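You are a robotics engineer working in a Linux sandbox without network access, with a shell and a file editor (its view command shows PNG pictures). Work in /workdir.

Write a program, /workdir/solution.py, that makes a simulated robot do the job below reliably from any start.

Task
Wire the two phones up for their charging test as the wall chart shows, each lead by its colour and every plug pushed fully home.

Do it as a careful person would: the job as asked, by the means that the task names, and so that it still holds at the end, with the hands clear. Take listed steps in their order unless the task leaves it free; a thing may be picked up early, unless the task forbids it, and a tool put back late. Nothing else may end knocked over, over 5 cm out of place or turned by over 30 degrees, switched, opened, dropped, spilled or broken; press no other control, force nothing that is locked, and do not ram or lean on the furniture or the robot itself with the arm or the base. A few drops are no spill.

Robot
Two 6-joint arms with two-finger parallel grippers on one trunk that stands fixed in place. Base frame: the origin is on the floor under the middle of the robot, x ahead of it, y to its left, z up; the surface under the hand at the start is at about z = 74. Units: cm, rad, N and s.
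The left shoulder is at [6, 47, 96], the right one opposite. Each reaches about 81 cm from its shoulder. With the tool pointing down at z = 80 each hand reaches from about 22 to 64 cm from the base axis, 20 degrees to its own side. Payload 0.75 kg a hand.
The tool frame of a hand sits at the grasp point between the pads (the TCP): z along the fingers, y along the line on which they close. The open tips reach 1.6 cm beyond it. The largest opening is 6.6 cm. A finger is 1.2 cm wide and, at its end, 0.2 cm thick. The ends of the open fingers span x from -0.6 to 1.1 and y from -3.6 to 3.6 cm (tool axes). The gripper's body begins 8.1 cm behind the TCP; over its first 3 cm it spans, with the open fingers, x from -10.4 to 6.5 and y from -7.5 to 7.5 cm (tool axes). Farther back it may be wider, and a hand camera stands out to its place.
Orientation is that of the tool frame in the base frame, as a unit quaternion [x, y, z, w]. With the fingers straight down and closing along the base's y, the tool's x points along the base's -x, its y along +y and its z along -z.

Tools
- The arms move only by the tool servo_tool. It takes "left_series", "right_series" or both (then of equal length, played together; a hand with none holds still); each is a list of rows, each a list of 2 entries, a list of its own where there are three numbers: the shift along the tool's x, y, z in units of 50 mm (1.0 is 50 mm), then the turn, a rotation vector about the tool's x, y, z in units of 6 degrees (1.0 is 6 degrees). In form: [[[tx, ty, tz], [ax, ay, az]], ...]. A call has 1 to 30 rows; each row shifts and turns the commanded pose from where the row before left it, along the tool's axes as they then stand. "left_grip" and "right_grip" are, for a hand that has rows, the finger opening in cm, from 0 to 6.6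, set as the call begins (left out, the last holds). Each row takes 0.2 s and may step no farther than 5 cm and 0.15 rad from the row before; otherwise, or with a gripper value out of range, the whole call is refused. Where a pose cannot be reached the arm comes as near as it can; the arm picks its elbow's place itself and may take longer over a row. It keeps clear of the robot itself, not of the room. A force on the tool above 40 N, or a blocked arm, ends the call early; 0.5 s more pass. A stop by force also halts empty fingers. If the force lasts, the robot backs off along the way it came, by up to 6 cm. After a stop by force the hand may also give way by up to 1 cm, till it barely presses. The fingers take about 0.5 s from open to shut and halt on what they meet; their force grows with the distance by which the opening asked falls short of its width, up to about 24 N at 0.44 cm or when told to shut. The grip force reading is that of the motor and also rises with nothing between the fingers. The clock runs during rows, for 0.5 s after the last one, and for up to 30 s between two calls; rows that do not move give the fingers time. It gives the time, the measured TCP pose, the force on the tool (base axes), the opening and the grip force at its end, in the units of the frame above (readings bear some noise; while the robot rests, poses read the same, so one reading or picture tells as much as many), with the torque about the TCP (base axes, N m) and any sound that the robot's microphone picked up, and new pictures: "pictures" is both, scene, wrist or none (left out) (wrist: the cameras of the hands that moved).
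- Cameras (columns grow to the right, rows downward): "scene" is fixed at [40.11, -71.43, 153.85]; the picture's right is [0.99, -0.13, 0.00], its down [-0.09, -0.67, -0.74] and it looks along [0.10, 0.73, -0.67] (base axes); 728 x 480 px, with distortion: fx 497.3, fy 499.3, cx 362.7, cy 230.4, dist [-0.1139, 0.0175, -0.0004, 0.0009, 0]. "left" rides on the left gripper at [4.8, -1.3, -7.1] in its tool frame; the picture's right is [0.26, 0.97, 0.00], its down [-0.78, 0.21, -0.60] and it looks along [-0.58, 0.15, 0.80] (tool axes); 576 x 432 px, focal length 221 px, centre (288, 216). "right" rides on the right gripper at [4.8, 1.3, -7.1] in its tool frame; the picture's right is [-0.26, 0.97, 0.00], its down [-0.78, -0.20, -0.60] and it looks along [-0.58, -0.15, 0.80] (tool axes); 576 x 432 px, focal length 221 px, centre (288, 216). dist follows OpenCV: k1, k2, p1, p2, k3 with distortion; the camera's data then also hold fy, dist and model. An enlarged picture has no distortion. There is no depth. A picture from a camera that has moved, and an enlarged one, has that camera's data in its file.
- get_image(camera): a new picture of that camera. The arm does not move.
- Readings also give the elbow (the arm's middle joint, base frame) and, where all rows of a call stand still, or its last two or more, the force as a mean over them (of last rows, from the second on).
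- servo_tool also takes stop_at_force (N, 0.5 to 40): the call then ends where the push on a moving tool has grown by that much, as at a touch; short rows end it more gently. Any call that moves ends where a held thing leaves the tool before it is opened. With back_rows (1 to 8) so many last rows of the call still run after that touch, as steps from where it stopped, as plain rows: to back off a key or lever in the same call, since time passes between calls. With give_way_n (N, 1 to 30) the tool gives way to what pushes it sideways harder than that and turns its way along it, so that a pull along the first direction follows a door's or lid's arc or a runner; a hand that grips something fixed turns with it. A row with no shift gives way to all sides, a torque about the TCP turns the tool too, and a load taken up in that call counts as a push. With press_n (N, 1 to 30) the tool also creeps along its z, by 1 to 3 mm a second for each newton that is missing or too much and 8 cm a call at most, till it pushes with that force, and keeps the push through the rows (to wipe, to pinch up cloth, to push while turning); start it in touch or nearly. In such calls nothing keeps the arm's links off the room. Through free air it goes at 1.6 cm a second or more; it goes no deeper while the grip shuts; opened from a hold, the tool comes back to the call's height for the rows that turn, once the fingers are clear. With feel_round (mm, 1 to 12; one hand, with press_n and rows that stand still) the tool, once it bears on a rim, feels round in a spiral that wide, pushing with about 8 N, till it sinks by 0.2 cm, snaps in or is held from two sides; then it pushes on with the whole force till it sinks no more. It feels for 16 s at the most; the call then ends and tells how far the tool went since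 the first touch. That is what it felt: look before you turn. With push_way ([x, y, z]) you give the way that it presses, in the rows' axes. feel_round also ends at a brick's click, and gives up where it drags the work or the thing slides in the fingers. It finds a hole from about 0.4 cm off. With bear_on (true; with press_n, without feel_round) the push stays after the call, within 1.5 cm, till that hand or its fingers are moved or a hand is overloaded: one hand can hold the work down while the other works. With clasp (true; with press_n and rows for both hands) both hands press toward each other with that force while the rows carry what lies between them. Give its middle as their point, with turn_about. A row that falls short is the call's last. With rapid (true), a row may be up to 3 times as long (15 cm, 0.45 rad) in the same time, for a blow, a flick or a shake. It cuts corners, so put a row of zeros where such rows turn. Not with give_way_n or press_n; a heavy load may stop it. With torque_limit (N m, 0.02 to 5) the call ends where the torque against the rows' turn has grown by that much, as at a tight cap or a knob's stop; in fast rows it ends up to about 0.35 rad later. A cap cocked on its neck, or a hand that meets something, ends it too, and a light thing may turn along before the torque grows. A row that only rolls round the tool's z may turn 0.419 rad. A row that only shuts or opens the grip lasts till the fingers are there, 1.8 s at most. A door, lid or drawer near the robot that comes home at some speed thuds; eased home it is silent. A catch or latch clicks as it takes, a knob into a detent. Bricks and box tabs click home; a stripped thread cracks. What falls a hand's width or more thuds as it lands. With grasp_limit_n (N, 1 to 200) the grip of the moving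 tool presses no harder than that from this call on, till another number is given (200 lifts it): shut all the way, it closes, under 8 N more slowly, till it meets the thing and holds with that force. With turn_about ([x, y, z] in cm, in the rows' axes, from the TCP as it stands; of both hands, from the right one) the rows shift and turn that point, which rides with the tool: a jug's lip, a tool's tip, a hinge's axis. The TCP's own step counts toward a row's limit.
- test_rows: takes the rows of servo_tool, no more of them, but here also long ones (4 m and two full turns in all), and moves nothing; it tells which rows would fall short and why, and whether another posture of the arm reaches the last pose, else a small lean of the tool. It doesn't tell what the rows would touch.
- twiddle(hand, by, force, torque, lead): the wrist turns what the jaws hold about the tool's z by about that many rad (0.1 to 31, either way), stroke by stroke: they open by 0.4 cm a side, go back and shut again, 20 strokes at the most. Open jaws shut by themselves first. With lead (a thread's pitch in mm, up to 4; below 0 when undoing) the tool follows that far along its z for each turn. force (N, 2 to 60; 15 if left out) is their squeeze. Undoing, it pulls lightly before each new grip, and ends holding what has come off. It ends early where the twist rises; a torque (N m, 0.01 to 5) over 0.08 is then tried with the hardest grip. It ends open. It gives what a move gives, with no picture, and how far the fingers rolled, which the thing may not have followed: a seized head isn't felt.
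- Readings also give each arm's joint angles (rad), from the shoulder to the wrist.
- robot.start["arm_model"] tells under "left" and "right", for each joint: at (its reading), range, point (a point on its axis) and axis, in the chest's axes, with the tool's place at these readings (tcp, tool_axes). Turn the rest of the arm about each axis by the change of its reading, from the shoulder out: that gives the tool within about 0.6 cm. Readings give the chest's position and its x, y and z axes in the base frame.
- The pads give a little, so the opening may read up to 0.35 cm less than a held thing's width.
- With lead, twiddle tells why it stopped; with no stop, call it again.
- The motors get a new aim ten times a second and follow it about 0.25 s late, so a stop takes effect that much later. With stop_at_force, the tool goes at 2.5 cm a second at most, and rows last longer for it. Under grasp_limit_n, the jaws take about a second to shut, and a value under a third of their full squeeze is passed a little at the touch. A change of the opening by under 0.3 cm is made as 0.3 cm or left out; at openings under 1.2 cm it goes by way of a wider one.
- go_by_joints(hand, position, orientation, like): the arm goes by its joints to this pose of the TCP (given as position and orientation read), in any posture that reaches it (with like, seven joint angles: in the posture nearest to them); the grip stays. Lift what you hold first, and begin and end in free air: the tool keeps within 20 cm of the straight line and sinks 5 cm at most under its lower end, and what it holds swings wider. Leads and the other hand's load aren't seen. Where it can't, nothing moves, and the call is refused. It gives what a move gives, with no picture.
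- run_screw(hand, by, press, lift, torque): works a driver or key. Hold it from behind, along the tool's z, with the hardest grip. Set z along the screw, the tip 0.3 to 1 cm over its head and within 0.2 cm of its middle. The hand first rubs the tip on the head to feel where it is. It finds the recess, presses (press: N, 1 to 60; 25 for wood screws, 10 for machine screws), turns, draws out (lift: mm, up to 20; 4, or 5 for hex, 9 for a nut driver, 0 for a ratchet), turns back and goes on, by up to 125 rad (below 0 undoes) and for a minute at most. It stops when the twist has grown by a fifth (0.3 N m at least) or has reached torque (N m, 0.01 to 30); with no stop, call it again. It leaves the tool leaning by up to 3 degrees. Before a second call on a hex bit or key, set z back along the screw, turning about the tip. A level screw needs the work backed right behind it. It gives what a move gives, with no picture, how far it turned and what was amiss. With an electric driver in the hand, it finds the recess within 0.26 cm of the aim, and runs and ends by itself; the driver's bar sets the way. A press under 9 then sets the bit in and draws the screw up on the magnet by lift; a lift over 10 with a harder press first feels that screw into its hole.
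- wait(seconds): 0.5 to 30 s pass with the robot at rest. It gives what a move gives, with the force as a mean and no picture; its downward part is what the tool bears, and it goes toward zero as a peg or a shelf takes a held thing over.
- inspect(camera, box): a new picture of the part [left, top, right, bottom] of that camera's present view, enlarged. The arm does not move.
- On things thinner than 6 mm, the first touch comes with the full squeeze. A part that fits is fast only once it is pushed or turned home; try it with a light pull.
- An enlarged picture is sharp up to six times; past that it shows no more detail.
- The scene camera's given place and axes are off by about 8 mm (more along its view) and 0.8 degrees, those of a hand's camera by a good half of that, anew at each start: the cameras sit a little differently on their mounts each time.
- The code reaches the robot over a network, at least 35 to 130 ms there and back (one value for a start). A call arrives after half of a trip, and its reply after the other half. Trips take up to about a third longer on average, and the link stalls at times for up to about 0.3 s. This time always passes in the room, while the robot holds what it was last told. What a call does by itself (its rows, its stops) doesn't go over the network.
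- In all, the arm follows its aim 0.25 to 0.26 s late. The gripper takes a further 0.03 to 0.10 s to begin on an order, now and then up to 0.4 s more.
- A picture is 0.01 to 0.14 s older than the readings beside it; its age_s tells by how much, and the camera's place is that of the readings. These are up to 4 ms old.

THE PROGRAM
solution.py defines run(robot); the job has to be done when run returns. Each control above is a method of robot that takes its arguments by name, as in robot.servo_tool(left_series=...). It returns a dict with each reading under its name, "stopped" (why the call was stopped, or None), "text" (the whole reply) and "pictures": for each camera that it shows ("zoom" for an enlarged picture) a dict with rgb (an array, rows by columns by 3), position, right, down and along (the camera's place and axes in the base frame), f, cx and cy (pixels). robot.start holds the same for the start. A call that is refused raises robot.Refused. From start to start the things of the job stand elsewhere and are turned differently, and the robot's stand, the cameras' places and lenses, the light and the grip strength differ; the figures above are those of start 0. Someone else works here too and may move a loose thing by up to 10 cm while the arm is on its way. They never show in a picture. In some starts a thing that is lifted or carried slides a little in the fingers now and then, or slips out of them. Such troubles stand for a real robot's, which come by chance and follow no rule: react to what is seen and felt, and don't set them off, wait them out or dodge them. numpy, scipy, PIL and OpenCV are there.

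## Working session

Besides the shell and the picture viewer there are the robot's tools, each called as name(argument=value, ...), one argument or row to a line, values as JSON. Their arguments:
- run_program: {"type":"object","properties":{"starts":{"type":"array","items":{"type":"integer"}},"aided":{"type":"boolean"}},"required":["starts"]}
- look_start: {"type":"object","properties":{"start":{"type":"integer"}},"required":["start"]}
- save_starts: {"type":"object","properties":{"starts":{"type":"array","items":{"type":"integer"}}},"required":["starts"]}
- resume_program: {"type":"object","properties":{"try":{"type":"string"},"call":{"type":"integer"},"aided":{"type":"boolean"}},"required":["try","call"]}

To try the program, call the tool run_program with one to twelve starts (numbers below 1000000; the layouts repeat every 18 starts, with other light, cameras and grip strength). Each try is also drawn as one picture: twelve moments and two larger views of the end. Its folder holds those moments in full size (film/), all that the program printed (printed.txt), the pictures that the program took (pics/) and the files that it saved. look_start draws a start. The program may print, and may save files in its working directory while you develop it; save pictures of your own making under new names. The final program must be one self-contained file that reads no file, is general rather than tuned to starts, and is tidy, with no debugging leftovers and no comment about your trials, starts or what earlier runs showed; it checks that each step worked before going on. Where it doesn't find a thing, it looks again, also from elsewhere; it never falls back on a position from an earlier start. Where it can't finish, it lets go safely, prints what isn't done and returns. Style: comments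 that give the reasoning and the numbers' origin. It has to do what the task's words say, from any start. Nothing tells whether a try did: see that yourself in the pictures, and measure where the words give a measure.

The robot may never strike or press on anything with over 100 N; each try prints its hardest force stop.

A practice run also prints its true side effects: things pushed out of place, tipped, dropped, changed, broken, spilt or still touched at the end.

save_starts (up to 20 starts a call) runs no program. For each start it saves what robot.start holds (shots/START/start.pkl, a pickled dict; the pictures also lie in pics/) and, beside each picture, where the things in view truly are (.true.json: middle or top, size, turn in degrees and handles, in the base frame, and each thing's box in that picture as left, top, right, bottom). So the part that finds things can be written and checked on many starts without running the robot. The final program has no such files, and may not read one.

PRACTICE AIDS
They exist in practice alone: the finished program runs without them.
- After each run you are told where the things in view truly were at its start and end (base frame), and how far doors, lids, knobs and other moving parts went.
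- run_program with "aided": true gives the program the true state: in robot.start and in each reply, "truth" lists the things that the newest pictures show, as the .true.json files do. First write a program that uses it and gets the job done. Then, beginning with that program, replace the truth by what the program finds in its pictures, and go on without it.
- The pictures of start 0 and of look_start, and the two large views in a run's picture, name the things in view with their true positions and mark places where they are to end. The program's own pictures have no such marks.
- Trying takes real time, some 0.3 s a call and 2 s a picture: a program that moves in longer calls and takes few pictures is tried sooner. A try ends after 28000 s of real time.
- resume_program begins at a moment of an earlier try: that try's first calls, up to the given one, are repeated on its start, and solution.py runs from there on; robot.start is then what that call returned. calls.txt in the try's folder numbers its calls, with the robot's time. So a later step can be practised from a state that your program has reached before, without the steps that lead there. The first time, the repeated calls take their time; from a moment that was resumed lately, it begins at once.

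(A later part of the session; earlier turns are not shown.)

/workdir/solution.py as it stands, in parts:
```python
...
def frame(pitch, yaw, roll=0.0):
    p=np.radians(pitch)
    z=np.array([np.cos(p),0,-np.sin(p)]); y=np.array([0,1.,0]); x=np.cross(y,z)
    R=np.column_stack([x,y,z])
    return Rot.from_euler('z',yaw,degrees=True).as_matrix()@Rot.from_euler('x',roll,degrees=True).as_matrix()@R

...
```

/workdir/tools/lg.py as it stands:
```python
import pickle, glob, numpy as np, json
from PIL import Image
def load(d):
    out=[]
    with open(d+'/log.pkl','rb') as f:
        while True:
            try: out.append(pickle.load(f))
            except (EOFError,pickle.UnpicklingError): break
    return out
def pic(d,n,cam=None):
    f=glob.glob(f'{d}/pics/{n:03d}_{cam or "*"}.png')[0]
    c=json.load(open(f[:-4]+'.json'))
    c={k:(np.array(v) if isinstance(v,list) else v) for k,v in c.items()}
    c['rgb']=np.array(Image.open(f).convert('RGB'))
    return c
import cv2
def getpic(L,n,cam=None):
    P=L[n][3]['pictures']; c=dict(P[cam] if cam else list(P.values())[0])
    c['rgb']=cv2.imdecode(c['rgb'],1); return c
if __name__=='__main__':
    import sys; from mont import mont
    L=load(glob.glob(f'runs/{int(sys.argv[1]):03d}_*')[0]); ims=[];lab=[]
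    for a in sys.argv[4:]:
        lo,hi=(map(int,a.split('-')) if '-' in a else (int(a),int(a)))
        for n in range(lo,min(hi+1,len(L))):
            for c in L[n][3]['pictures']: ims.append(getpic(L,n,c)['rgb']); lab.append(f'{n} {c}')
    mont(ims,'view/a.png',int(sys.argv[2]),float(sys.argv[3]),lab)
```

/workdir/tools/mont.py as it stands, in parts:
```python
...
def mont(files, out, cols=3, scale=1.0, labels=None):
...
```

```bash
cd /workdir; mkdir -p src; cat > src/10_geom.py <<'E'
import cv2
import numpy as np
from scipy.ndimage import gaussian_filter1d
from scipy.spatial import ConvexHull
from scipy.spatial.transform import Rotation

# ---------------------------------------------------------------------------
# Poses: 4 x 4 matrices, lengths in cm.
# ---------------------------------------------------------------------------


def pose(position=(0, 0, 0), axes=None):
    matrix = np.eye(4)
    matrix[:3, 3] = position
    if axes is not None:
        matrix[:3, :3] = axes
    return matrix


def shift(x=0.0, y=0.0, z=0.0):
    return pose((x, y, z))


def turn(axis, degrees):
    return pose(axes=Rotation.from_euler(axis, degrees, degrees=True).as_matrix())


def inverse(matrix):
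    axes = matrix[:3, :3].T
    return pose(-axes @ matrix[:3, 3], axes)


def carry(matrix, points):
    return np.asarray(points, float) @ matrix[:3, :3].T + matrix[:3, 3]


def twist(matrix):
    """A small pose as six numbers: its shift and its rotation vector."""
    return np.r_[matrix[:3, 3], Rotation.from_matrix(matrix[:3, :3]).as_rotvec()]


def untwist(six):
    return pose(six[:3], Rotation.from_rotvec(six[3:]).as_matrix())


def heading(matrix):
    """Direction of a frame's x axis seen from above, in degrees."""
    return float(np.degrees(np.arctan2(matrix[1, 0], matrix[0, 0])))


def upright(x, y, z, degrees):
    return shift(x, y, z) @ turn("z", degrees)


def hand_axes(pitch):
    """Tool axes with the fingers pointing along +x, `pitch` degrees downward."""
    return turn("y", 90.0 + pitch)


def unit(vectors):
    return vectors / (np.linalg.norm(vectors, axis=-1, keepdims=True) + 1e-12)


def spread(cm, degrees):
    """Standard deviations of a pose along and about its own axes."""
    return np.r_[np.broadcast_to(cm, 3), np.radians(np.broadcast_to(degrees, 3))]


E
cat > src/20_view.py <<'E'
# ---------------------------------------------------------------------------
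# Pictures, and fitting a known shape to their edges.
# ---------------------------------------------------------------------------

# Weights on (r, g, b) whose sum is higher inside an outline than outside it.
DARKER = (-0.33, -0.34, -0.33)
BRIGHTER = (0.33, 0.34, 0.33)
LESS_GREEN = (0.0, -1.0, 0.0)
MORE_RED = (1.0, 0.0, 0.0)
REDDER = (0.8, -0.8, 0.0)
BLUER = (-0.7, -0.2, 0.9)
MORE_BLUE = (0.0, 0.0, 1.0)


class View:
    """A picture from a hand camera, with the poses of camera and tool."""

    def __init__(self, picture, tool, mount, opening):
        self.rgb = np.asarray(picture["rgb"], np.float32)
        self.f = picture["f"]
        # The given centre counts from the picture's corner, arrays from a pixel's middle.
        self.centre = np.array([picture["cx"], picture["cy"]]) - 0.5
        self.size = np.array(self.rgb.shape[1::-1])
        self.tool = tool
        self.camera = tool @ mount
        self.eye = self.camera[:3, 3]
        self.opening = opening

    def pixels(self, points):
        local = (np.asarray(points, float) - self.eye) @ self.camera[:3, :3]
        return self.centre + self.f * local[..., :2] / np.maximum(local[..., 2:], 0.1)

    def rays(self, pixels):
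        flat = (np.asarray(pixels, float) - self.centre) / self.f
        return np.concatenate([flat, np.ones_like(flat[..., :1])], -1) @ self.camera[:3, :3].T

    def inside(self, pixels, margin=3):
        return np.all((pixels > margin) & (pixels < self.size - 1 - margin), axis=-1)

    def behind(self, points, solid, where, margin=0.0):
        """Which points does a convex solid (its face planes, posed at `where`) hide?"""
        back = inverse(where)
        start = solid[:, :3] @ carry(back, self.eye) + solid[:, 3] - margin
        slope = carry(back, points) @ solid[:, :3].T + solid[:, 3] - margin - start
        with np.errstate(divide="ignore", invalid="ignore"):
            crossing = -start / slope
        enter = np.where(slope < 0, crossing, 0.0).max(-1)
        leave = np.where(slope > 0, crossing, 1.0).min(-1)
        return enter < np.minimum(leave, 1.0)

    def behind_fingers(self, points, margin=0.08):
        hidden = np.zeros(len(points), bool)
        for side in (-1, 1):
            where = self.tool @ shift(y=side * self.opening / 2)
            for solid in FINGER_SOLIDS[side]:
                hidden |= self.behind(points, solid, where, margin)
        return hidden

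    def over_fingers(self, points, margin=0.08):
        """Which points show in the picture where a finger is, before it or behind it?"""
        return self.behind_fingers(self.eye + 40.0 * unit(points - self.eye), margin)


class Outline:
    """Points on a thing's edges, in its own frame.

    Each has the edge's direction (the inside lies to its left, as the camera
    sees it), colour weights that tell inside from outside, and a part name.
    """

    def __init__(self, points, tangents, weights, part):
        self.points = np.asarray(points, float).reshape(-1, 3)
        self.tangents = np.broadcast_to(tangents, self.points.shape)
        self.weights = np.broadcast_to(weights, self.points.shape)
        self.parts = np.broadcast_to(part, len(self.points))

    def __add__(self, other):
        return Outline(*(np.concatenate([a, b]) for a, b in zip(self.columns(), other.columns())))

    def __getitem__(self, chosen):
        return Outline(*(column[chosen] for column in self.columns()))

    def columns(self):
        return self.points, self.tangents, self.weights, self.parts


def line(start, end, count, weights, part, span=(0.06, 0.94)):
    start, end = np.array(start, float), np.array(end, float)
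    along = np.linspace(*span, count)[:, None]
    return Outline(start + along * (end - start), unit(end - start), weights, part)


def rectangle(y, z, width, height, counts, weights, part):
    """A rectangle about (y, z) on a front, which is the plane x = 0 seen from -x."""
    corners = [(0, y + a * width / 2, z + b * height / 2) for a, b in ((1, -1), (-1, -1), (-1, 1), (1, 1))]
    sides = [line(corners[k], corners[(k + 1) % 4], counts[k % 2], weights, part, (0.12, 0.88))
             for k in range(4)]
    return sum(sides[1:], sides[0])


def circle(y, z, radius, count, weights, part):
    angle = np.arange(count) * 2 * np.pi / count
    zero = np.zeros(count)
    return Outline(np.c_[zero, y - radius * np.cos(angle), z + radius * np.sin(angle)],
                   np.c_[zero, np.sin(angle), np.cos(angle)], weights, part)


def normals_in(view, points, tangents):
    """Pixels of edge points, and the direction in the picture that leads outside."""
    pixels = view.pixels(points)
    along = unit(view.pixels(points + 0.01 * tangents) - pixels)
    return pixels, np.stack([-along[..., 1], along[..., 0]], -1)


def sample(image, pixels):
    """Values of an image at a 2-D array of pixel places."""
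    return cv2.remap(image, np.asarray(pixels, np.float32), None, cv2.INTER_LINEAR,
                     borderMode=cv2.BORDER_REPLICATE)


def find_edges(view, pixels, normals, weights, reach):
    """Along each normal, the offset of the likeliest edge, and whether there is one."""
    offsets = np.arange(-reach - 3, reach + 3.01, 0.5)
    across = pixels[:, None] + offsets[None, :, None] * normals[:, None]
    sideways = normals[:, None, ::-1] * (1, -1)
    profile = sum(sample(view.rgb, across + k * sideways) for k in (-1.5, -0.5, 0.5, 1.5)) / 4
    slope = gaussian_filter1d(np.einsum("nsk,nk->ns", profile, weights), 2.2, axis=1, order=1, mode="nearest")
    # Scaled so that a sharp step gives its height as a share of the local brightness.
    level = gaussian_filter1d(profile.max(2), 5, axis=1, mode="nearest").mean(1, keepdims=True)
    step = -6.5 * slope / (level + 15)
    peak = np.zeros(step.shape, bool)
    peak[:, 4:-4] = (step[:, 4:-4] >= step[:, 3:-5]) & (step[:, 4:-4] > step[:, 5:-3])
    peak &= step > 0.09
    merit = np.where(peak, np.sqrt(np.abs(step)) * np.exp(-0.5 * (offsets / reach) ** 2), 0)
    best = np.clip(merit.argmax(1), 1, len(offsets) - 2)
    before, top, after = (step[np.arange(len(best)), best + k] for k in (-1, 0, 1))
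    fraction = np.clip(0.5 * (before - after) / (before - 2 * top + after - 1e-9), -1, 1)
    return offsets[best] + 0.5 * fraction, merit.max(1) > 0


class Fit:
    """A fitted pose, its standard deviations, and which edge points agree with it."""

    def __init__(self, where, deviation, parts, agree):
        self.pose, self.deviation, self.parts, self.agree = where, deviation, parts, agree

    def chosen(self, parts):
        return np.isin(self.parts, parts) if parts else np.ones(len(self.parts), bool)

    def count(self, *parts):
        return int(self.agree[self.chosen(parts)].sum())

    def share(self, *parts):
        return self.count(*parts) / max(1, self.chosen(parts).sum())


def fit_outline(views, outline_of, guess, deviation, reach, start=None):
    """Move a thing from `guess` till its outline lies on the pictures' edges.

    outline_of(view, pose) gives the edge points that can be seen. `deviation`
    says how well the guess is trusted; `reach` (cm) is how far from the
    outline edges are sought at first. It then shrinks to about two pixels.
    """
    where = guess if start is None else start
    for stage in (1.0, 0.6, 0.35, 0.2, 0.1, 0.0):
        matches, parts = [], []
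        for view in views:
            outline = outline_of(view, where)
            points = carry(where, outline.points)
            pixels, normals = normals_in(view, points, outline.tangents @ where[:3, :3].T)
            shown = view.inside(pixels)
            if not shown.any():
                continue
            outline, pixels, normals = outline[shown], pixels[shown], normals[shown]
            distance = np.median(np.linalg.norm(points[shown] - view.eye, axis=1))
            span = max(2.5, stage * reach * view.f / distance)
            offsets, found = find_edges(view, pixels, normals, outline.weights, span)
            matches.append((view, outline.points, pixels + offsets[:, None] * normals, normals, found, span))
            parts.append(outline.parts)
        if not matches:
            return Fit(guess, deviation, np.array([], str), np.array([], bool))
        for _ in range(4):
            information = np.diag(deviation ** -2.0)
            pull = -information @ twist(inverse(guess) @ where)
            agree = []
            for view, points, targets, normals, found, span in matches:
                misses = np.sum((targets - view.pixels(carry(where, points))) * normals, 1)
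                rates = miss_rates(view, where, points, normals)
                # Cauchy weights drop stray edges. Neighbouring points err alike,
                # so each counts as if it were good to a pixel or so only.
                scale = max(0.6, span / 4)
                trust = found / (1 + (misses / scale) ** 2) / (2 * scale) ** 2
                information = information + (rates.T * trust) @ rates
                pull = pull + rates.T @ (trust * misses)
                agree.append(found & (np.abs(misses) < 1.2))
            where = where @ untwist(np.linalg.solve(information, pull))
    return Fit(where, np.sqrt(np.diag(np.linalg.inv(information))), np.concatenate(parts), np.concatenate(agree))


def miss_rates(view, where, points, normals):
    """How fast each point moves along its normal (px) as the thing shifts and turns."""
    local = inverse(view.camera) @ where
    seen = carry(local, points)
    depth = np.maximum(seen[:, 2:], 0.1)
    gradient = np.c_[normals, -np.sum(normals * seen[:, :2], 1, keepdims=True) / depth] * view.f / depth
    gradient = gradient @ local[:3, :3]
    return np.c_[gradient, np.cross(points, gradient)]


E
cat > src/30_shapes.py <<'E'
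# ---------------------------------------------------------------------------
# The shapes of the fingers, plugs and devices. The sizes were measured by
# fitting these same shapes to enlarged pictures from several sides.
# ---------------------------------------------------------------------------

TABLE = 74.0

# A finger in tool axes, y counted outward from the pad. Its end is an edge
# along x; from there it widens and leans outward up to a round knuckle.
FINGER_NEAR, FINGER_FAR = (0.78, 0.0, 1.6), (-0.19, -0.01, 1.59)
FINGER_OUTER, FINGER_BACK, FINGER_SIDE = (0.78, 0.23, 1.6), (-2.66, 0.69, -5.21), (1.82, 2.43, -3.51)
FINGER_BLADE = [FINGER_NEAR, FINGER_FAR, FINGER_OUTER, (-0.19, 0.23, 1.59), FINGER_BACK, FINGER_SIDE,
                (1.9, 0.52, -3.7), (-2.66, 2.6, -5.21)]
FINGER_KNUCKLE = [(x, y, z) for y in (0.62, 2.6) for x, z in
                  ((1.9, -3.7), (2.75, -4.3), (3.0, -5.2), (2.4, -6.2), (2.4, -8.0), (-2.7, -8.0), (-2.7, -5.3))]
FINGER_SOLIDS = {side: [ConvexHull(np.multiply(corners, (1, side, 1))).equations
                        for corners in (FINGER_BLADE, FINGER_KNUCKLE)] for side in (-1, 1)}


def finger_outline(opening):
    """The straight edges of both fingers near their ends, in tool axes."""
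    pieces = []
    for side in (-1, 1):
        for start, end, count, span in ((FINGER_OUTER, FINGER_SIDE, 14, (0.04, 0.6)),
                                        (FINGER_FAR, FINGER_NEAR, 6, (0.2, 0.8)),
                                        (FINGER_BACK, FINGER_FAR, 18, (0.35, 0.96))):
            start, end = (np.multiply(np.add(p, (0, opening / 2, 0)), (1, side, 1)) for p in (start, end))
            piece = line(start, end, count, DARKER, "finger", span)
            piece.tangents = piece.tangents * -side
            pieces.append(piece)
    return sum(pieces[1:], pieces[0])


def rounded_section(x, width, height, radius):
    angles = (np.repeat(np.arange(4), 4) + np.tile(np.linspace(0, 1, 4), 4)) * np.pi / 2
    corners = np.repeat([(1, 1), (-1, 1), (-1, -1), (1, -1)], 4, axis=0)
    middle = corners * (width / 2 - radius, height / 2 - radius)
    return np.c_[np.full(16, x), middle + radius * np.c_[np.cos(angles), np.sin(angles)]]


class PlugShape:
    """A plug: a rounded body, a metal tip before it and a sleeve on the cord behind.

    Its frame lies in the middle of the shoulder, which meets the device when
    the plug is home; x points to the tip and y along the body's width.
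    """

    SLEEVE = 0.9
    BEVEL = 0.04

    def __init__(self, name, length, width, height, radius, tip, tip_width, tip_height):
        self.name, self.length, self.width, self.height, self.tip = name, length, width, height, tip
        self.round = tip_width == tip_height
        edge = self.BEVEL
        body = [rounded_section(x, width - 2 * less, height - 2 * less, radius - less)
                for x, less in ((0, edge), (-edge, 0), (edge - length, 0), (-length, edge))]
        metal = [rounded_section(x, tip_width - less, tip_height - less,
                                 0.499 * (tip_width - less) if self.round else 0.01)
                 for x, less in ((0, 0), (tip - 0.2, 0), (tip, 0.45 * tip_height))]
        sleeve = [rounded_section(x, size, size, 0.499 * size)
                  for x, size in ((-length, 0.73), (-length - self.SLEEVE, 0.53))]
        self.corners = {"body": np.vstack(body), "tip": np.vstack(metal), "sleeve": np.vstack(sleeve)}
        self.solids = {part: ConvexHull(corners).equations for part, corners in self.corners.items()}

    def outline(self, view, where, weights):
        """The silhouette of body and sleeve. The metal mirrors its surroundings and is left out."""
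        pieces = []
        for part in ("body", "sleeve"):
            corners = self.corners[part]
            pixels = view.pixels(carry(where, corners))
            ring = cv2.convexHull(pixels.astype(np.float32), returnPoints=False)[::-1, 0]
            if len(ring) < 3:
                continue
            # Points evenly spaced round the silhouette, as the picture shows it.
            ring = np.r_[ring, ring[0]]
            run = np.r_[0, np.cumsum(np.linalg.norm(np.diff(pixels[ring], axis=0), axis=1) + 1e-6)]
            places = np.linspace(0, run[-1], 90 if part == "body" else 36, endpoint=False)
            index = np.searchsorted(run, places, side="right") - 1
            start, end = corners[ring[index]], corners[ring[index + 1]]
            points = start + ((places - run[index]) / np.diff(run)[index])[:, None] * (end - start)
            far = view.eye + 200.0 * unit(carry(where, points) - view.eye)
            other = self.solids["sleeve" if part == "body" else "body"]
            keep = ~view.behind(far, other, where, 0.03) & ~view.behind(far, self.cord(), where)
            keep &= ~view.behind(carry(where, points), self.solids["tip"], where, -0.02)
            names = np.where(points[:, 0] > -0.1, "shoulder", part)
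            pieces.append(Outline(points, unit(end - start), weights, names)[keep])
        return sum(pieces, Outline([], (1, 0, 0), weights, "body"))

    def cord(self):
        """Face planes of the first centimetre of cord, 0.4 cm thick, behind the sleeve."""
        back = self.length + self.SLEEVE
        return np.array([(1, 0, 0, back), (-1, 0, 0, -back - 1.0), (0, 1, 0, -0.21), (0, -1, 0, -0.21),
                         (0, 0, 1, -0.21), (0, 0, -1, -0.21)], float)


BANANA = PlugShape("banana", 2.8, 1.1, 1.1, 0.23, 1.6, 0.4, 0.4)
WIDE = PlugShape("wide USB", 2.7, 1.7, 0.96, 0.21, 0.9, 1.2, 0.45)
SMALL = PlugShape("small USB", 2.4, 1.3, 0.81, 0.18, 0.65, 0.84, 0.27)

PLUG_WEIGHTS = {"black": LESS_GREEN, "red": REDDER, "blue": BLUER, "white": MORE_BLUE}

# A device's frame lies on the table under the middle of its front, with x
# pointing into the device and z up. Sockets are given as (y, z) on the front.
SOCKETS = {
    "supply": {"MINUS": (3.0, 4.0), "PLUS": (-3.0, 4.0)},
    "meter": {"MINUS": (7.6, 4.0), "PLUS": (3.04, 4.0), "OUT A": (-2.85, 4.0), "OUT B": (-7.6, 4.0)},
    "holder": {"white phone": (5.5, 4.0), "blue phone": (-5.5, 4.0)},
}


def banana_socket(y, z, name):
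    return circle(y, z, 0.75, 24, LESS_GREEN, name) + circle(y, z, 0.24, 8, DARKER, name)


def meter_outline():
    outline = line((0.1, 10, 0.55), (0.1, -10, 0.55), 30, MORE_RED, "case")
    for name, (y, z) in SOCKETS["meter"].items():
        outline += (rectangle(y, z, 1.33, 0.57, (8, 4), DARKER, name) if name.startswith("OUT")
                    else banana_socket(y, z, name))
    for y in (4.3, -4.3):
        outline += rectangle(y, 7.34, 7.6, 1.82, (12, 4), DARKER, "display")
    return outline


def supply_outline():
    corners = [(0, 6.1, 14.8), (0, 6.1, 0.6), (0, -6.1, 0.6), (0, -6.1, 14.8)]
    outline = rectangle(0, 9.8, 10.0, 2.0, (12, 4), DARKER, "display")
    outline += rectangle(0, 12.32, 10.0, 2.2, (12, 4), DARKER, "display")
    for start, end in zip(corners, corners[1:]):
        outline += line(start, end, 20, BRIGHTER, "case")
    for name, (y, z) in SOCKETS["supply"].items():
        outline += banana_socket(y, z, name)
    return outline


DEVICE_OUTLINES = {"meter": meter_outline(), "supply": supply_outline()}


E
cat > src/40_arm.py <<'E'
# ---------------------------------------------------------------------------
# The arms.
# ---------------------------------------------------------------------------

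JOINTS = [0, 1, 3, 4, 5, 6]  # the third of the seven readings belongs to no joint
FULL_OPEN = 6.6
STILL = [[0.0, 0.0, 0.0], [0.0, 0.0, 0.0]]


def camera_pose(picture):
    axes = np.column_stack([picture["right"], picture["down"], picture["along"]])
    return pose(picture["position"], Rotation.from_matrix(axes).as_matrix())


class Chain:
    """An arm's kinematics, from robot.start["arm_model"]."""

    def __init__(self, start, side):
        model = start["arm_model"][side]
        chest = pose(start["chest position"], np.transpose(start["chest axes"]))
        self.at = np.array(model["at"])[JOINTS]
        self.limits = np.array(model["range"])[JOINTS]
        self.points = carry(chest, model["point"])[JOINTS]
        self.axes = unit(np.array(model["axis"])[JOINTS] @ chest[:3, :3].T)
        self.tool = chest @ pose(model["tcp"], Rotation.from_matrix(np.transpose(model["tool_axes"])).as_matrix())

    def forward(self, angles):
        """The tool's pose, and how it shifts and turns (base axes) with each joint."""
        turns = Rotation.from_rotvec(self.axes * (angles - self.at)[:, None]).as_matrix()
        moved, points, axes = np.eye(4), [], []
        for point, axis, matrix in zip(self.points, self.axes, turns):
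            points.append(carry(moved, point))
            axes.append(moved[:3, :3] @ axis)
            moved = moved @ pose(point - matrix @ point, matrix)
        tool = moved @ self.tool
        return tool, np.vstack([np.cross(axes, tool[:3, 3] - np.array(points)).T, np.transpose(axes)])

    def solve(self, target, angles):
        """Joint angles near `angles` that give the target, or None."""
        scale = np.array([1, 1, 1, 20, 20, 20.0])  # a radian counts like the hand's length
        for _ in range(40):
            tool, rates = self.forward(angles)
            miss = difference(tool, target) * scale
            if np.abs(miss).max() < 0.005:
                return angles
            rates = rates * scale[:, None]
            step = np.linalg.solve(rates.T @ rates + 0.02 * np.eye(6), rates.T @ miss)
            angles = angles + step * min(1.0, 0.3 / np.abs(step).max())
        return None


def difference(start, end):
    """Shift and turn from one pose to another, in base axes."""
    return np.r_[end[:3, 3] - start[:3, 3], Rotation.from_matrix(end[:3, :3] @ start[:3, :3].T).as_rotvec()]


def displaced(start, six):
    return pose(start[:3, 3] + six[:3], Rotation.from_rotvec(six[3:]).as_matrix() @ start[:3, :3])


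def waypoints(start, end, step, count=None):
    """Poses on the straight way to `end`, at most `step` cm and 0.12 rad apart."""
    way = difference(start, end)
    count = count or int(np.ceil(max(np.linalg.norm(way[:3]) / step, np.linalg.norm(way[3:]) / 0.12, 1)))
    return [displaced(start, way * (k + 1) / count) for k in range(count)]


class Arm:
    """One arm with its camera. `aim` is the commanded pose, `tool` the measured one."""

    def __init__(self, robot, side):
        self.robot, self.side = robot, side
        self.chain = Chain(robot.start, side)
        self.read(robot.start)
        self.aim = self.tool
        self.told_mount = inverse(self.tool) @ camera_pose(robot.start["pictures"][side])
        self.mount = self.told_mount

    def read(self, reply):
        side = self.side
        self.reply = reply
        self.tool = pose(reply[side + "_position"], Rotation.from_quat(reply[side + "_orientation"]).as_matrix())
        self.angles = np.array(reply[side + "_joint angles"])[JOINTS]
        self.force = np.array(reply[side + "_wrist_force"])
        self.opening = reply[side + "_grip_width"]

    def play(self, poses, grip=None, rest=0, **options):
        """Command these poses, a row each. True if the call ran to its end."""
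        rows, last = [], self.aim
        for target in poses:
            step = twist(inverse(last) @ target)
            rows.append([(step[:3] / 5.0).tolist(), (np.degrees(step[3:]) / 6.0).tolist()])
            last = target
        rows += [STILL] * rest
        if grip is not None:
            options[self.side + "_grip"] = float(grip)
        for first in range(0, len(rows), 30):
            self.read(self.robot.servo_tool(**{self.side + "_series": rows[first:first + 30]}, **options))
            if self.reply["stopped"] or "out of reach" in self.reply["text"]:
                self.aim = self.tool
                return False
        self.aim = last
        return True

    def move(self, *targets, step=2.5, **options):
        poses = [self.aim]
        for target in targets:
            poses += waypoints(poses[-1], target, step)
        return self.play(poses[1:], **options)

    def view_of(self, picture):
        return View(picture, camera_pose(picture) @ inverse(self.told_mount), self.mount, self.opening)

    def look(self):
        return self.view_of(self.robot.get_image(camera=self.side)["pictures"][self.side])

    def look_at(self, points, margin=0.0):
        """An enlarged picture that holds these points, and `margin` cm round them."""
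        whole = self.robot.start["pictures"][self.side]
        view = View(whole, self.tool, self.mount, self.opening)
        points = np.reshape(points, (-1, 3))
        pixels = view.pixels(points)
        border = margin * view.f / np.linalg.norm(points - view.eye, axis=1).min()
        zoom = np.clip(np.min(view.size / (np.ptp(pixels, axis=0) + 2 * border + 1)), 1.0, 6.0)
        if zoom < 1.1:
            return self.look()
        half = np.ceil(view.size[0] / zoom / 8) * np.array([4, 3])
        middle = np.round(np.clip((pixels.min(0) + pixels.max(0)) / 2, half, view.size - half))
        box = [int(value) for value in np.r_[middle - half, middle + half]]
        return self.view_of(self.robot.inspect(camera=self.side, box=box)["pictures"]["zoom"])

    def calibrate(self, picture):
        """Find where the camera truly sits, from the fingers in its picture."""
        view = View(picture, np.eye(4), self.told_mount, self.opening)
        outline = finger_outline(self.opening)
        # The mount is off by some millimetres: try shifts of up to 1.3 cm, then fit.
        steps = np.arange(-1.3, 1.31, 0.1)
        shifts = np.stack(np.meshgrid(steps, steps, steps[::2]), -1).reshape(-1, 1, 3)
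        pixels, normals = normals_in(view, outline.points + shifts, outline.tangents)
        level = np.log(cv2.GaussianBlur(view.rgb.mean(2), (0, 0), 1.5) + 10)
        contrast = sample(level, pixels + 2.5 * normals) - sample(level, pixels - 2.5 * normals)
        best = pose(shifts[np.clip(contrast, -0.5, 0.5).sum(1).argmax(), 0])
        fit = fit_outline([view], lambda *_: outline, best, spread(0.5, 0.35), 0.25)
        self.mount = inverse(fit.pose) @ self.told_mount
        return fit.share() > 0.6


E
cat > tools/dev.py <<'E'

# ---- dev only ----
import pickle, sys
np.set_printoptions(precision=2, suppress=True, linewidth=170)
class Log:
    def __init__(self,robot):
        self.r=robot; self.start=robot.start; self.Refused=robot.Refused
        self.f=open('log.pkl','wb'); self.n=0; self.truth={}
        self._put('start',{},robot.start)
    def _put(self,name,kw,rep):
        d={k:v for k,v in rep.items() if k!='pictures'}
        if rep.get('truth'): self.truth=rep['truth']
        d['pictures']={c:{a:(b if a!='rgb' else cv2.imencode('.png',b)[1]) for a,b in p.items()} for c,p in (rep.get('pictures') or {}).items()}
        for p in (rep.get('pictures') or {}).values(): p['call']=self.n
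        pickle.dump((self.n,name,kw,d),self.f); self.f.flush()
    def __getattr__(self,name):
        def call(**kw):
            rep=getattr(self.r,name)(**kw); self.n+=1; self._put(name,kw,rep)
            odd=[l for l in rep.get('text','').split('\n') if l and not l.startswith(('left_','right_','chest','clock','left joints','right joints')) and 'times; it has' not in l and name=='servo_tool']
            if odd or rep.get('stopped'): print(f'   [{self.n}]',odd)
            return rep
        return call
_vinit=View.__init__
def _vi(self,picture,*a):
    _vinit(self,picture,*a); self.call=picture.get('call',-1)
View.__init__=_vi
def draw(view,outline,where,im=None):
    im=view.rgb.astype('u1').copy() if im is None else im
    if not len(outline.points): return im
    px,nr=normals_in(view,carry(where,outline.points),outline.tangents@where[:3,:3].T)
    ok=view.inside(px)
    if not ok.any(): return im
    off,found=find_edges(view,px[ok],nr[ok],outline.weights[ok],2.5)
    for u,o,f in zip(px[ok],off,found):
        cv2.circle(im,(int(u[0]*16),int(u[1]*16)),18,(0,255,255) if f and abs(o)<1.2 else (255,0,255),-1,cv2.LINE_AA,4)
    return im
_fit=fit_outline
DRAWN={}
def fit_outline(views,outline_of,*a,**k):
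    f=_fit(views,outline_of,*a,**k); f.dbg=(views,outline_of); return f
def keep(f,tag=''):
    views,outline_of=f.dbg
    for v in views:
        im=DRAWN[v.call]=draw(v,outline_of(v,f.pose),f.pose,DRAWN.get(v.call)); 
        import os; os.makedirs('dbg',exist_ok=True); cv2.imwrite(f'dbg/{v.call:04d}.jpg',im[...,::-1],[1,92])
def six(T):
    t=twist(T); return f'{t[:3]} {np.degrees(t[3:]).round(1)}'
E
cat > tools/build.sh <<'E'
#!/bin/bash
cd /workdir; cat src/[0-9]*.py tools/dev.py "$@" > solution.py
E
chmod +x tools/build.sh
cat > exp1.py <<'E'
def true_thing(robot,name,near=None):
    c=[t for t in robot.truth if t['name']==name]
    return c[0] if near is None else min(c,key=lambda t:np.linalg.norm(np.subtract(t['centre'][:2],near[:2])))
def plug_fn(shape,colour):
    def f(view,where):
        o=shape.outline(view,where,PLUG_WEIGHTS[colour]); P=carry(where,o.points)
        return o[~(view.over_fingers(P) if colour=='black' else view.behind_fingers(P,.03))]
    return f
def dev_fn(name,shape=None,held=None):
    def f(view,where):
        o=DEVICE_OUTLINES[name]; P=carry(where,o.points); hid=view.behind_fingers(P,.12)
        if shape:
            for s in list(shape.solids.values())+[shape.cord()]: hid|=view.behind(P,s,view.tool@held,.08)
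        return o[~hid]
    return f
def grasp_pose(shape,pitch):
    """tool in plug frame"""
    A=hand_axes(pitch); return pose(np.array([-shape.length*.55-.25,0,-shape.height/2+.03])-carry(A,FINGER_NEAR),A[:3,:3])
def search_shift(view,fn,guess,r,step):
    o=fn(view,guess); P=carry(guess,o.points); px,nr=normals_in(view,P,o.tangents@guess[:3,:3].T); ok=view.inside(px,-100); o=o[ok];P=P[ok];nr=nr[ok]
    g=np.arange(-r,r+1e-6,step); ray=unit(P.mean(0)-view.eye); a=unit(np.cross(ray,[0,0,1])); b=np.cross(ray,a)
    S=np.stack(np.meshgrid(g,g),-1).reshape(-1,2)@np.array([a,b]); d=max(2,step*view.f/np.linalg.norm(P.mean(0)-view.eye))
    im=cv2.GaussianBlur(view.rgb,(0,0),d/2); px=view.pixels(P+S[:,None])
    i,oo=sample(im,px-d*nr),sample(im,px+d*nr); sc=(np.clip(((i-oo)*o.weights).sum(2)/(np.maximum(i,oo).max(2)+15),-.3,.3)*view.inside(px)).sum(1)
    return pose(S[sc.argmax()])@guess
def pick(robot,arm,name,shape,colour,pitch,near=None):
    t=true_thing(robot,name,near); tot=shape.length+.9+shape.tip
    plug=upright(*t['centre'],t['yaw']+90)@shift(tot/2-shape.tip); G=grasp_pose(shape,pitch); fn=plug_fn(shape,colour)
    arm.move(shift(z=8)@plug@G,shift(z=3)@plug@G,grip=shape.width+2)
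    box=np.vstack(list(shape.corners.values()))
    for k,z in enumerate((1.2,-.5,None)):
        v=arm.look_at(carry(plug,box),2 if k==0 else .7); g=search_shift(v,fn,plug,2 if k==0 else .6,.1)
        f=fit_outline([v],fn,g,spread(1,5),.3); keep(f); plug=f.pose
        print(robot.n,'plug',six(plug),'share',round(f.share(),2),'tool vs grasp',six(inverse(plug)@v.tool@inverse(G)),'F',arm.force)
        if z is not None: arm.move(shift(z=z)@plug@G@inverse(v.tool)@arm.aim,step=1)
    arm.play([],grip=0,rest=5); print('width',arm.opening,arm.reply[arm.side+'_grip_force'])
    held=inverse(G)
    for z in (0,3.5):
        if z: arm.move(shift(z=z)@arm.aim,step=1)
        v=arm.look_at(carry(arm.tool@held,box),.5); f=fit_outline([v],fn,search_shift(v,fn,v.tool@held,.5,.05),spread((.4,.1,.4),(2,6,2)),.2); keep(f); held=inverse(v.tool)@f.pose
        print(robot.n,'held',six(G@held),round(f.share(),2),f.deviation*[1,1,1,57,57,57])
    return held
def insert(robot,arm,shape,colour,held,dname,sname):
    t=true_thing(robot,{'meter':'charge meter','supply':'bench supply'}[dname],None) if 0 else TR[{'meter':'charge meter','supply':'bench supply'}[dname]]
    dev=upright(*t['centre'][:2],74,t['yaw']+90)@shift(-{'meter':7,'supply':9.55}[dname]); S=shift(0,*SOCKETS[dname][sname]); fn=plug_fn(shape,colour)
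    box=np.vstack(list(shape.corners.values()))
    arm.move(shift(z=2)@dev@S@shift(-shape.tip-6)@inverse(held),dev@S@shift(-shape.tip-4)@inverse(held),step=1.5,rest=2)
    def see(first=False):
        nonlocal dev,held
        d=dev_fn(dname,shape,held)
        v=arm.look_at(carry(dev@S,[(0,-9,-3),(0,9,-3),(0,0,3)]))
        f=fit_outline([v],d,search_shift(v,d,dev,3 if first else .5,.15),spread(1,5 if first else 2),.6 if first else .3); keep(f); dev=f.pose; s1=f.share()
        v=arm.look_at(np.vstack([carry(arm.tool@held,box),carry(dev@S,[(0,0,0)])]),.6)
        f=fit_outline([v],fn,v.tool@held,spread((.4,.1,.4),(2,6,2)),.2); keep(f); held=inverse(v.tool)@f.pose
        rel=inverse(dev@S)@f.pose@shift(shape.tip)
        print(robot.n,'tip',six(rel),'sh',round(s1,2),round(f.share(),2),'held',six(held@grasp_pose(shape,60)) ,'dev',six(dev),'F',arm.force)
        return v,rel
    v,rel=see(True)
    for gap in (2.2,1.1,.35):
        arm.move(dev@S@shift(-shape.tip-gap)@inverse(held)@inverse(v.tool)@arm.aim,step=.5,rest=2); v,rel=see()
    for k in range(4):
        if np.hypot(rel[1,3],rel[2,3])<.08: break
        tgt=dev@S@shift(-shape.tip-.35)@inverse(held)@inverse(v.tool)@arm.aim
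        arm.move(pose(-2*dev[:3,0])@tgt,tgt,step=.5,rest=2); v,rel=see()
    for k in range(7):
        arm.move(pose(.5*dev[:3,0])@arm.aim,step=.25,rest=2); v,rel=see()
        print('     ',[ (t['name'],t['centre'],t['yaw'],t['tilt']) for t in robot.truth if 'lead' not in t['name'] and np.linalg.norm(t['centre']-(dev@S)[:3,3])<(4 if 'plug' in t['name'] else 14)])
        if -arm.force@dev[:3,0]>24: break
    arm.play([],grip=shape.width+1.2,rest=3,pictures='scene'); arm.move(shift(z=3)@pose(-2*dev[:3,0])@arm.tool,pictures='wrist')
    arm.move(shift(z=8)@pose(-6*dev[:3,0])@arm.tool,pictures='both')
def run(robot):
    global TR
    robot=Log(robot); TR={t['name']:t for t in robot.truth}; T0=robot.truth
    arms={h:Arm(robot,h) for h in('left','right')}
    for h,a in arms.items(): print(h,a.calibrate(robot.start['pictures'][h]),six(inverse(a.told_mount)@a.mount))
    arms['left'].move(shift(30,35,104)@hand_axes(90))
    held=pick(robot,arms['right'],'blue wide usb plug',WIDE,'blue',60)
    insert(robot,arms['right'],WIDE,'blue',held,'meter','OUT B')
    arms['right'].move(shift(30,-35,104)@hand_axes(90)); robot.truth=T0
    held=pick(robot,arms['left'],'black banana plug',BANANA,'black',60,near=[46,12])
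    insert(robot,arms['left'],BANANA,'black',held,'supply','MINUS')
E
tools/build.sh exp1.py; cat > tools/dv.py <<'E'
import sys,glob; sys.path.insert(0,'/workdir/tools'); from mont import mont
d=glob.glob(f'/workdir/runs/{int(sys.argv[1]):03d}_*')[0]; fs=[]
for a in sys.argv[4:]:
    lo,hi=(map(int,a.split('-')) if '-' in a else (int(a),int(a)))
    fs+=[f for f in sorted(glob.glob(d+'/dbg/*.jpg')) if lo<=int(f[-8:-4])<=hi]
mont(fs,'/workdir/view/a.png',int(sys.argv[2]),float(sys.argv[3]),[f[-8:-4] for f in fs])
E
cat > tools/off.py <<'E'
"""offline: exec the solution + dev helpers"""
import sys,glob; sys.path.insert(0,'/workdir/tools')
exec(''.join(open(f).read() for f in sorted(glob.glob('/workdir/src/[0-9]*.py'))+['/workdir/tools/dev.py']))
from lg import load,getpic; from mont import mont
class FakeRobot:
    def __init__(s,start): s.start=start
E
python3 - <<'E'
exec(open('/workdir/tools/off.py').read()); import time
for k in (0,2,7,11,15):
    s=pickle.load(open(f'shots/{k}/start.pkl','rb'))
    for h in('left','right'):
        a=Arm(FakeRobot(s),h); t=time.time(); print(k,h,a.calibrate(s['pictures'][h]),a.mount[:3,3]-a.told_mount[:3,3],round(time.time()-t,2))
L=load('runs/004_start2'); s=pickle.load(open(f'shots/2/start.pkl','rb')); a=Arm(FakeRobot(s),'right'); a.calibrate(s['pictures']['right'])
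v=a.view_of(getpic(L,6)); f=fit_outline([v],lambda v,w:WIDE.outline(v,w,MORE_BLUE),upright(42.8,-29.3,74.1,-1),spread(1,5),.5); print(six(f.pose),f.share())
E
```

```text
0 left True [-0.26  0.11  0.17] 0.21
0 right True [ 0.07 -0.29  0.17] 0.12
2 left True [-0.14  0.05  0.86] 0.12
2 right True [-0.07 -0.03 -0.34] 0.12
7 left True [ 0.18 -0.12 -0.18] 0.15
7 right True [ 0.1   0.14 -0.64] 0.11
11 left True [-0.35  0.08  1.15] 0.11
11 right True [ 0.73  0.69 -0.13] 0.11
15 left True [ 0.33 -0.44 -0.42] 0.1
15 right True [ 0.01  0.19 -0.23] 0.1
[ 42.93 -29.22  74.61] [-0.7 -1.4 -0.9] 0.96
```

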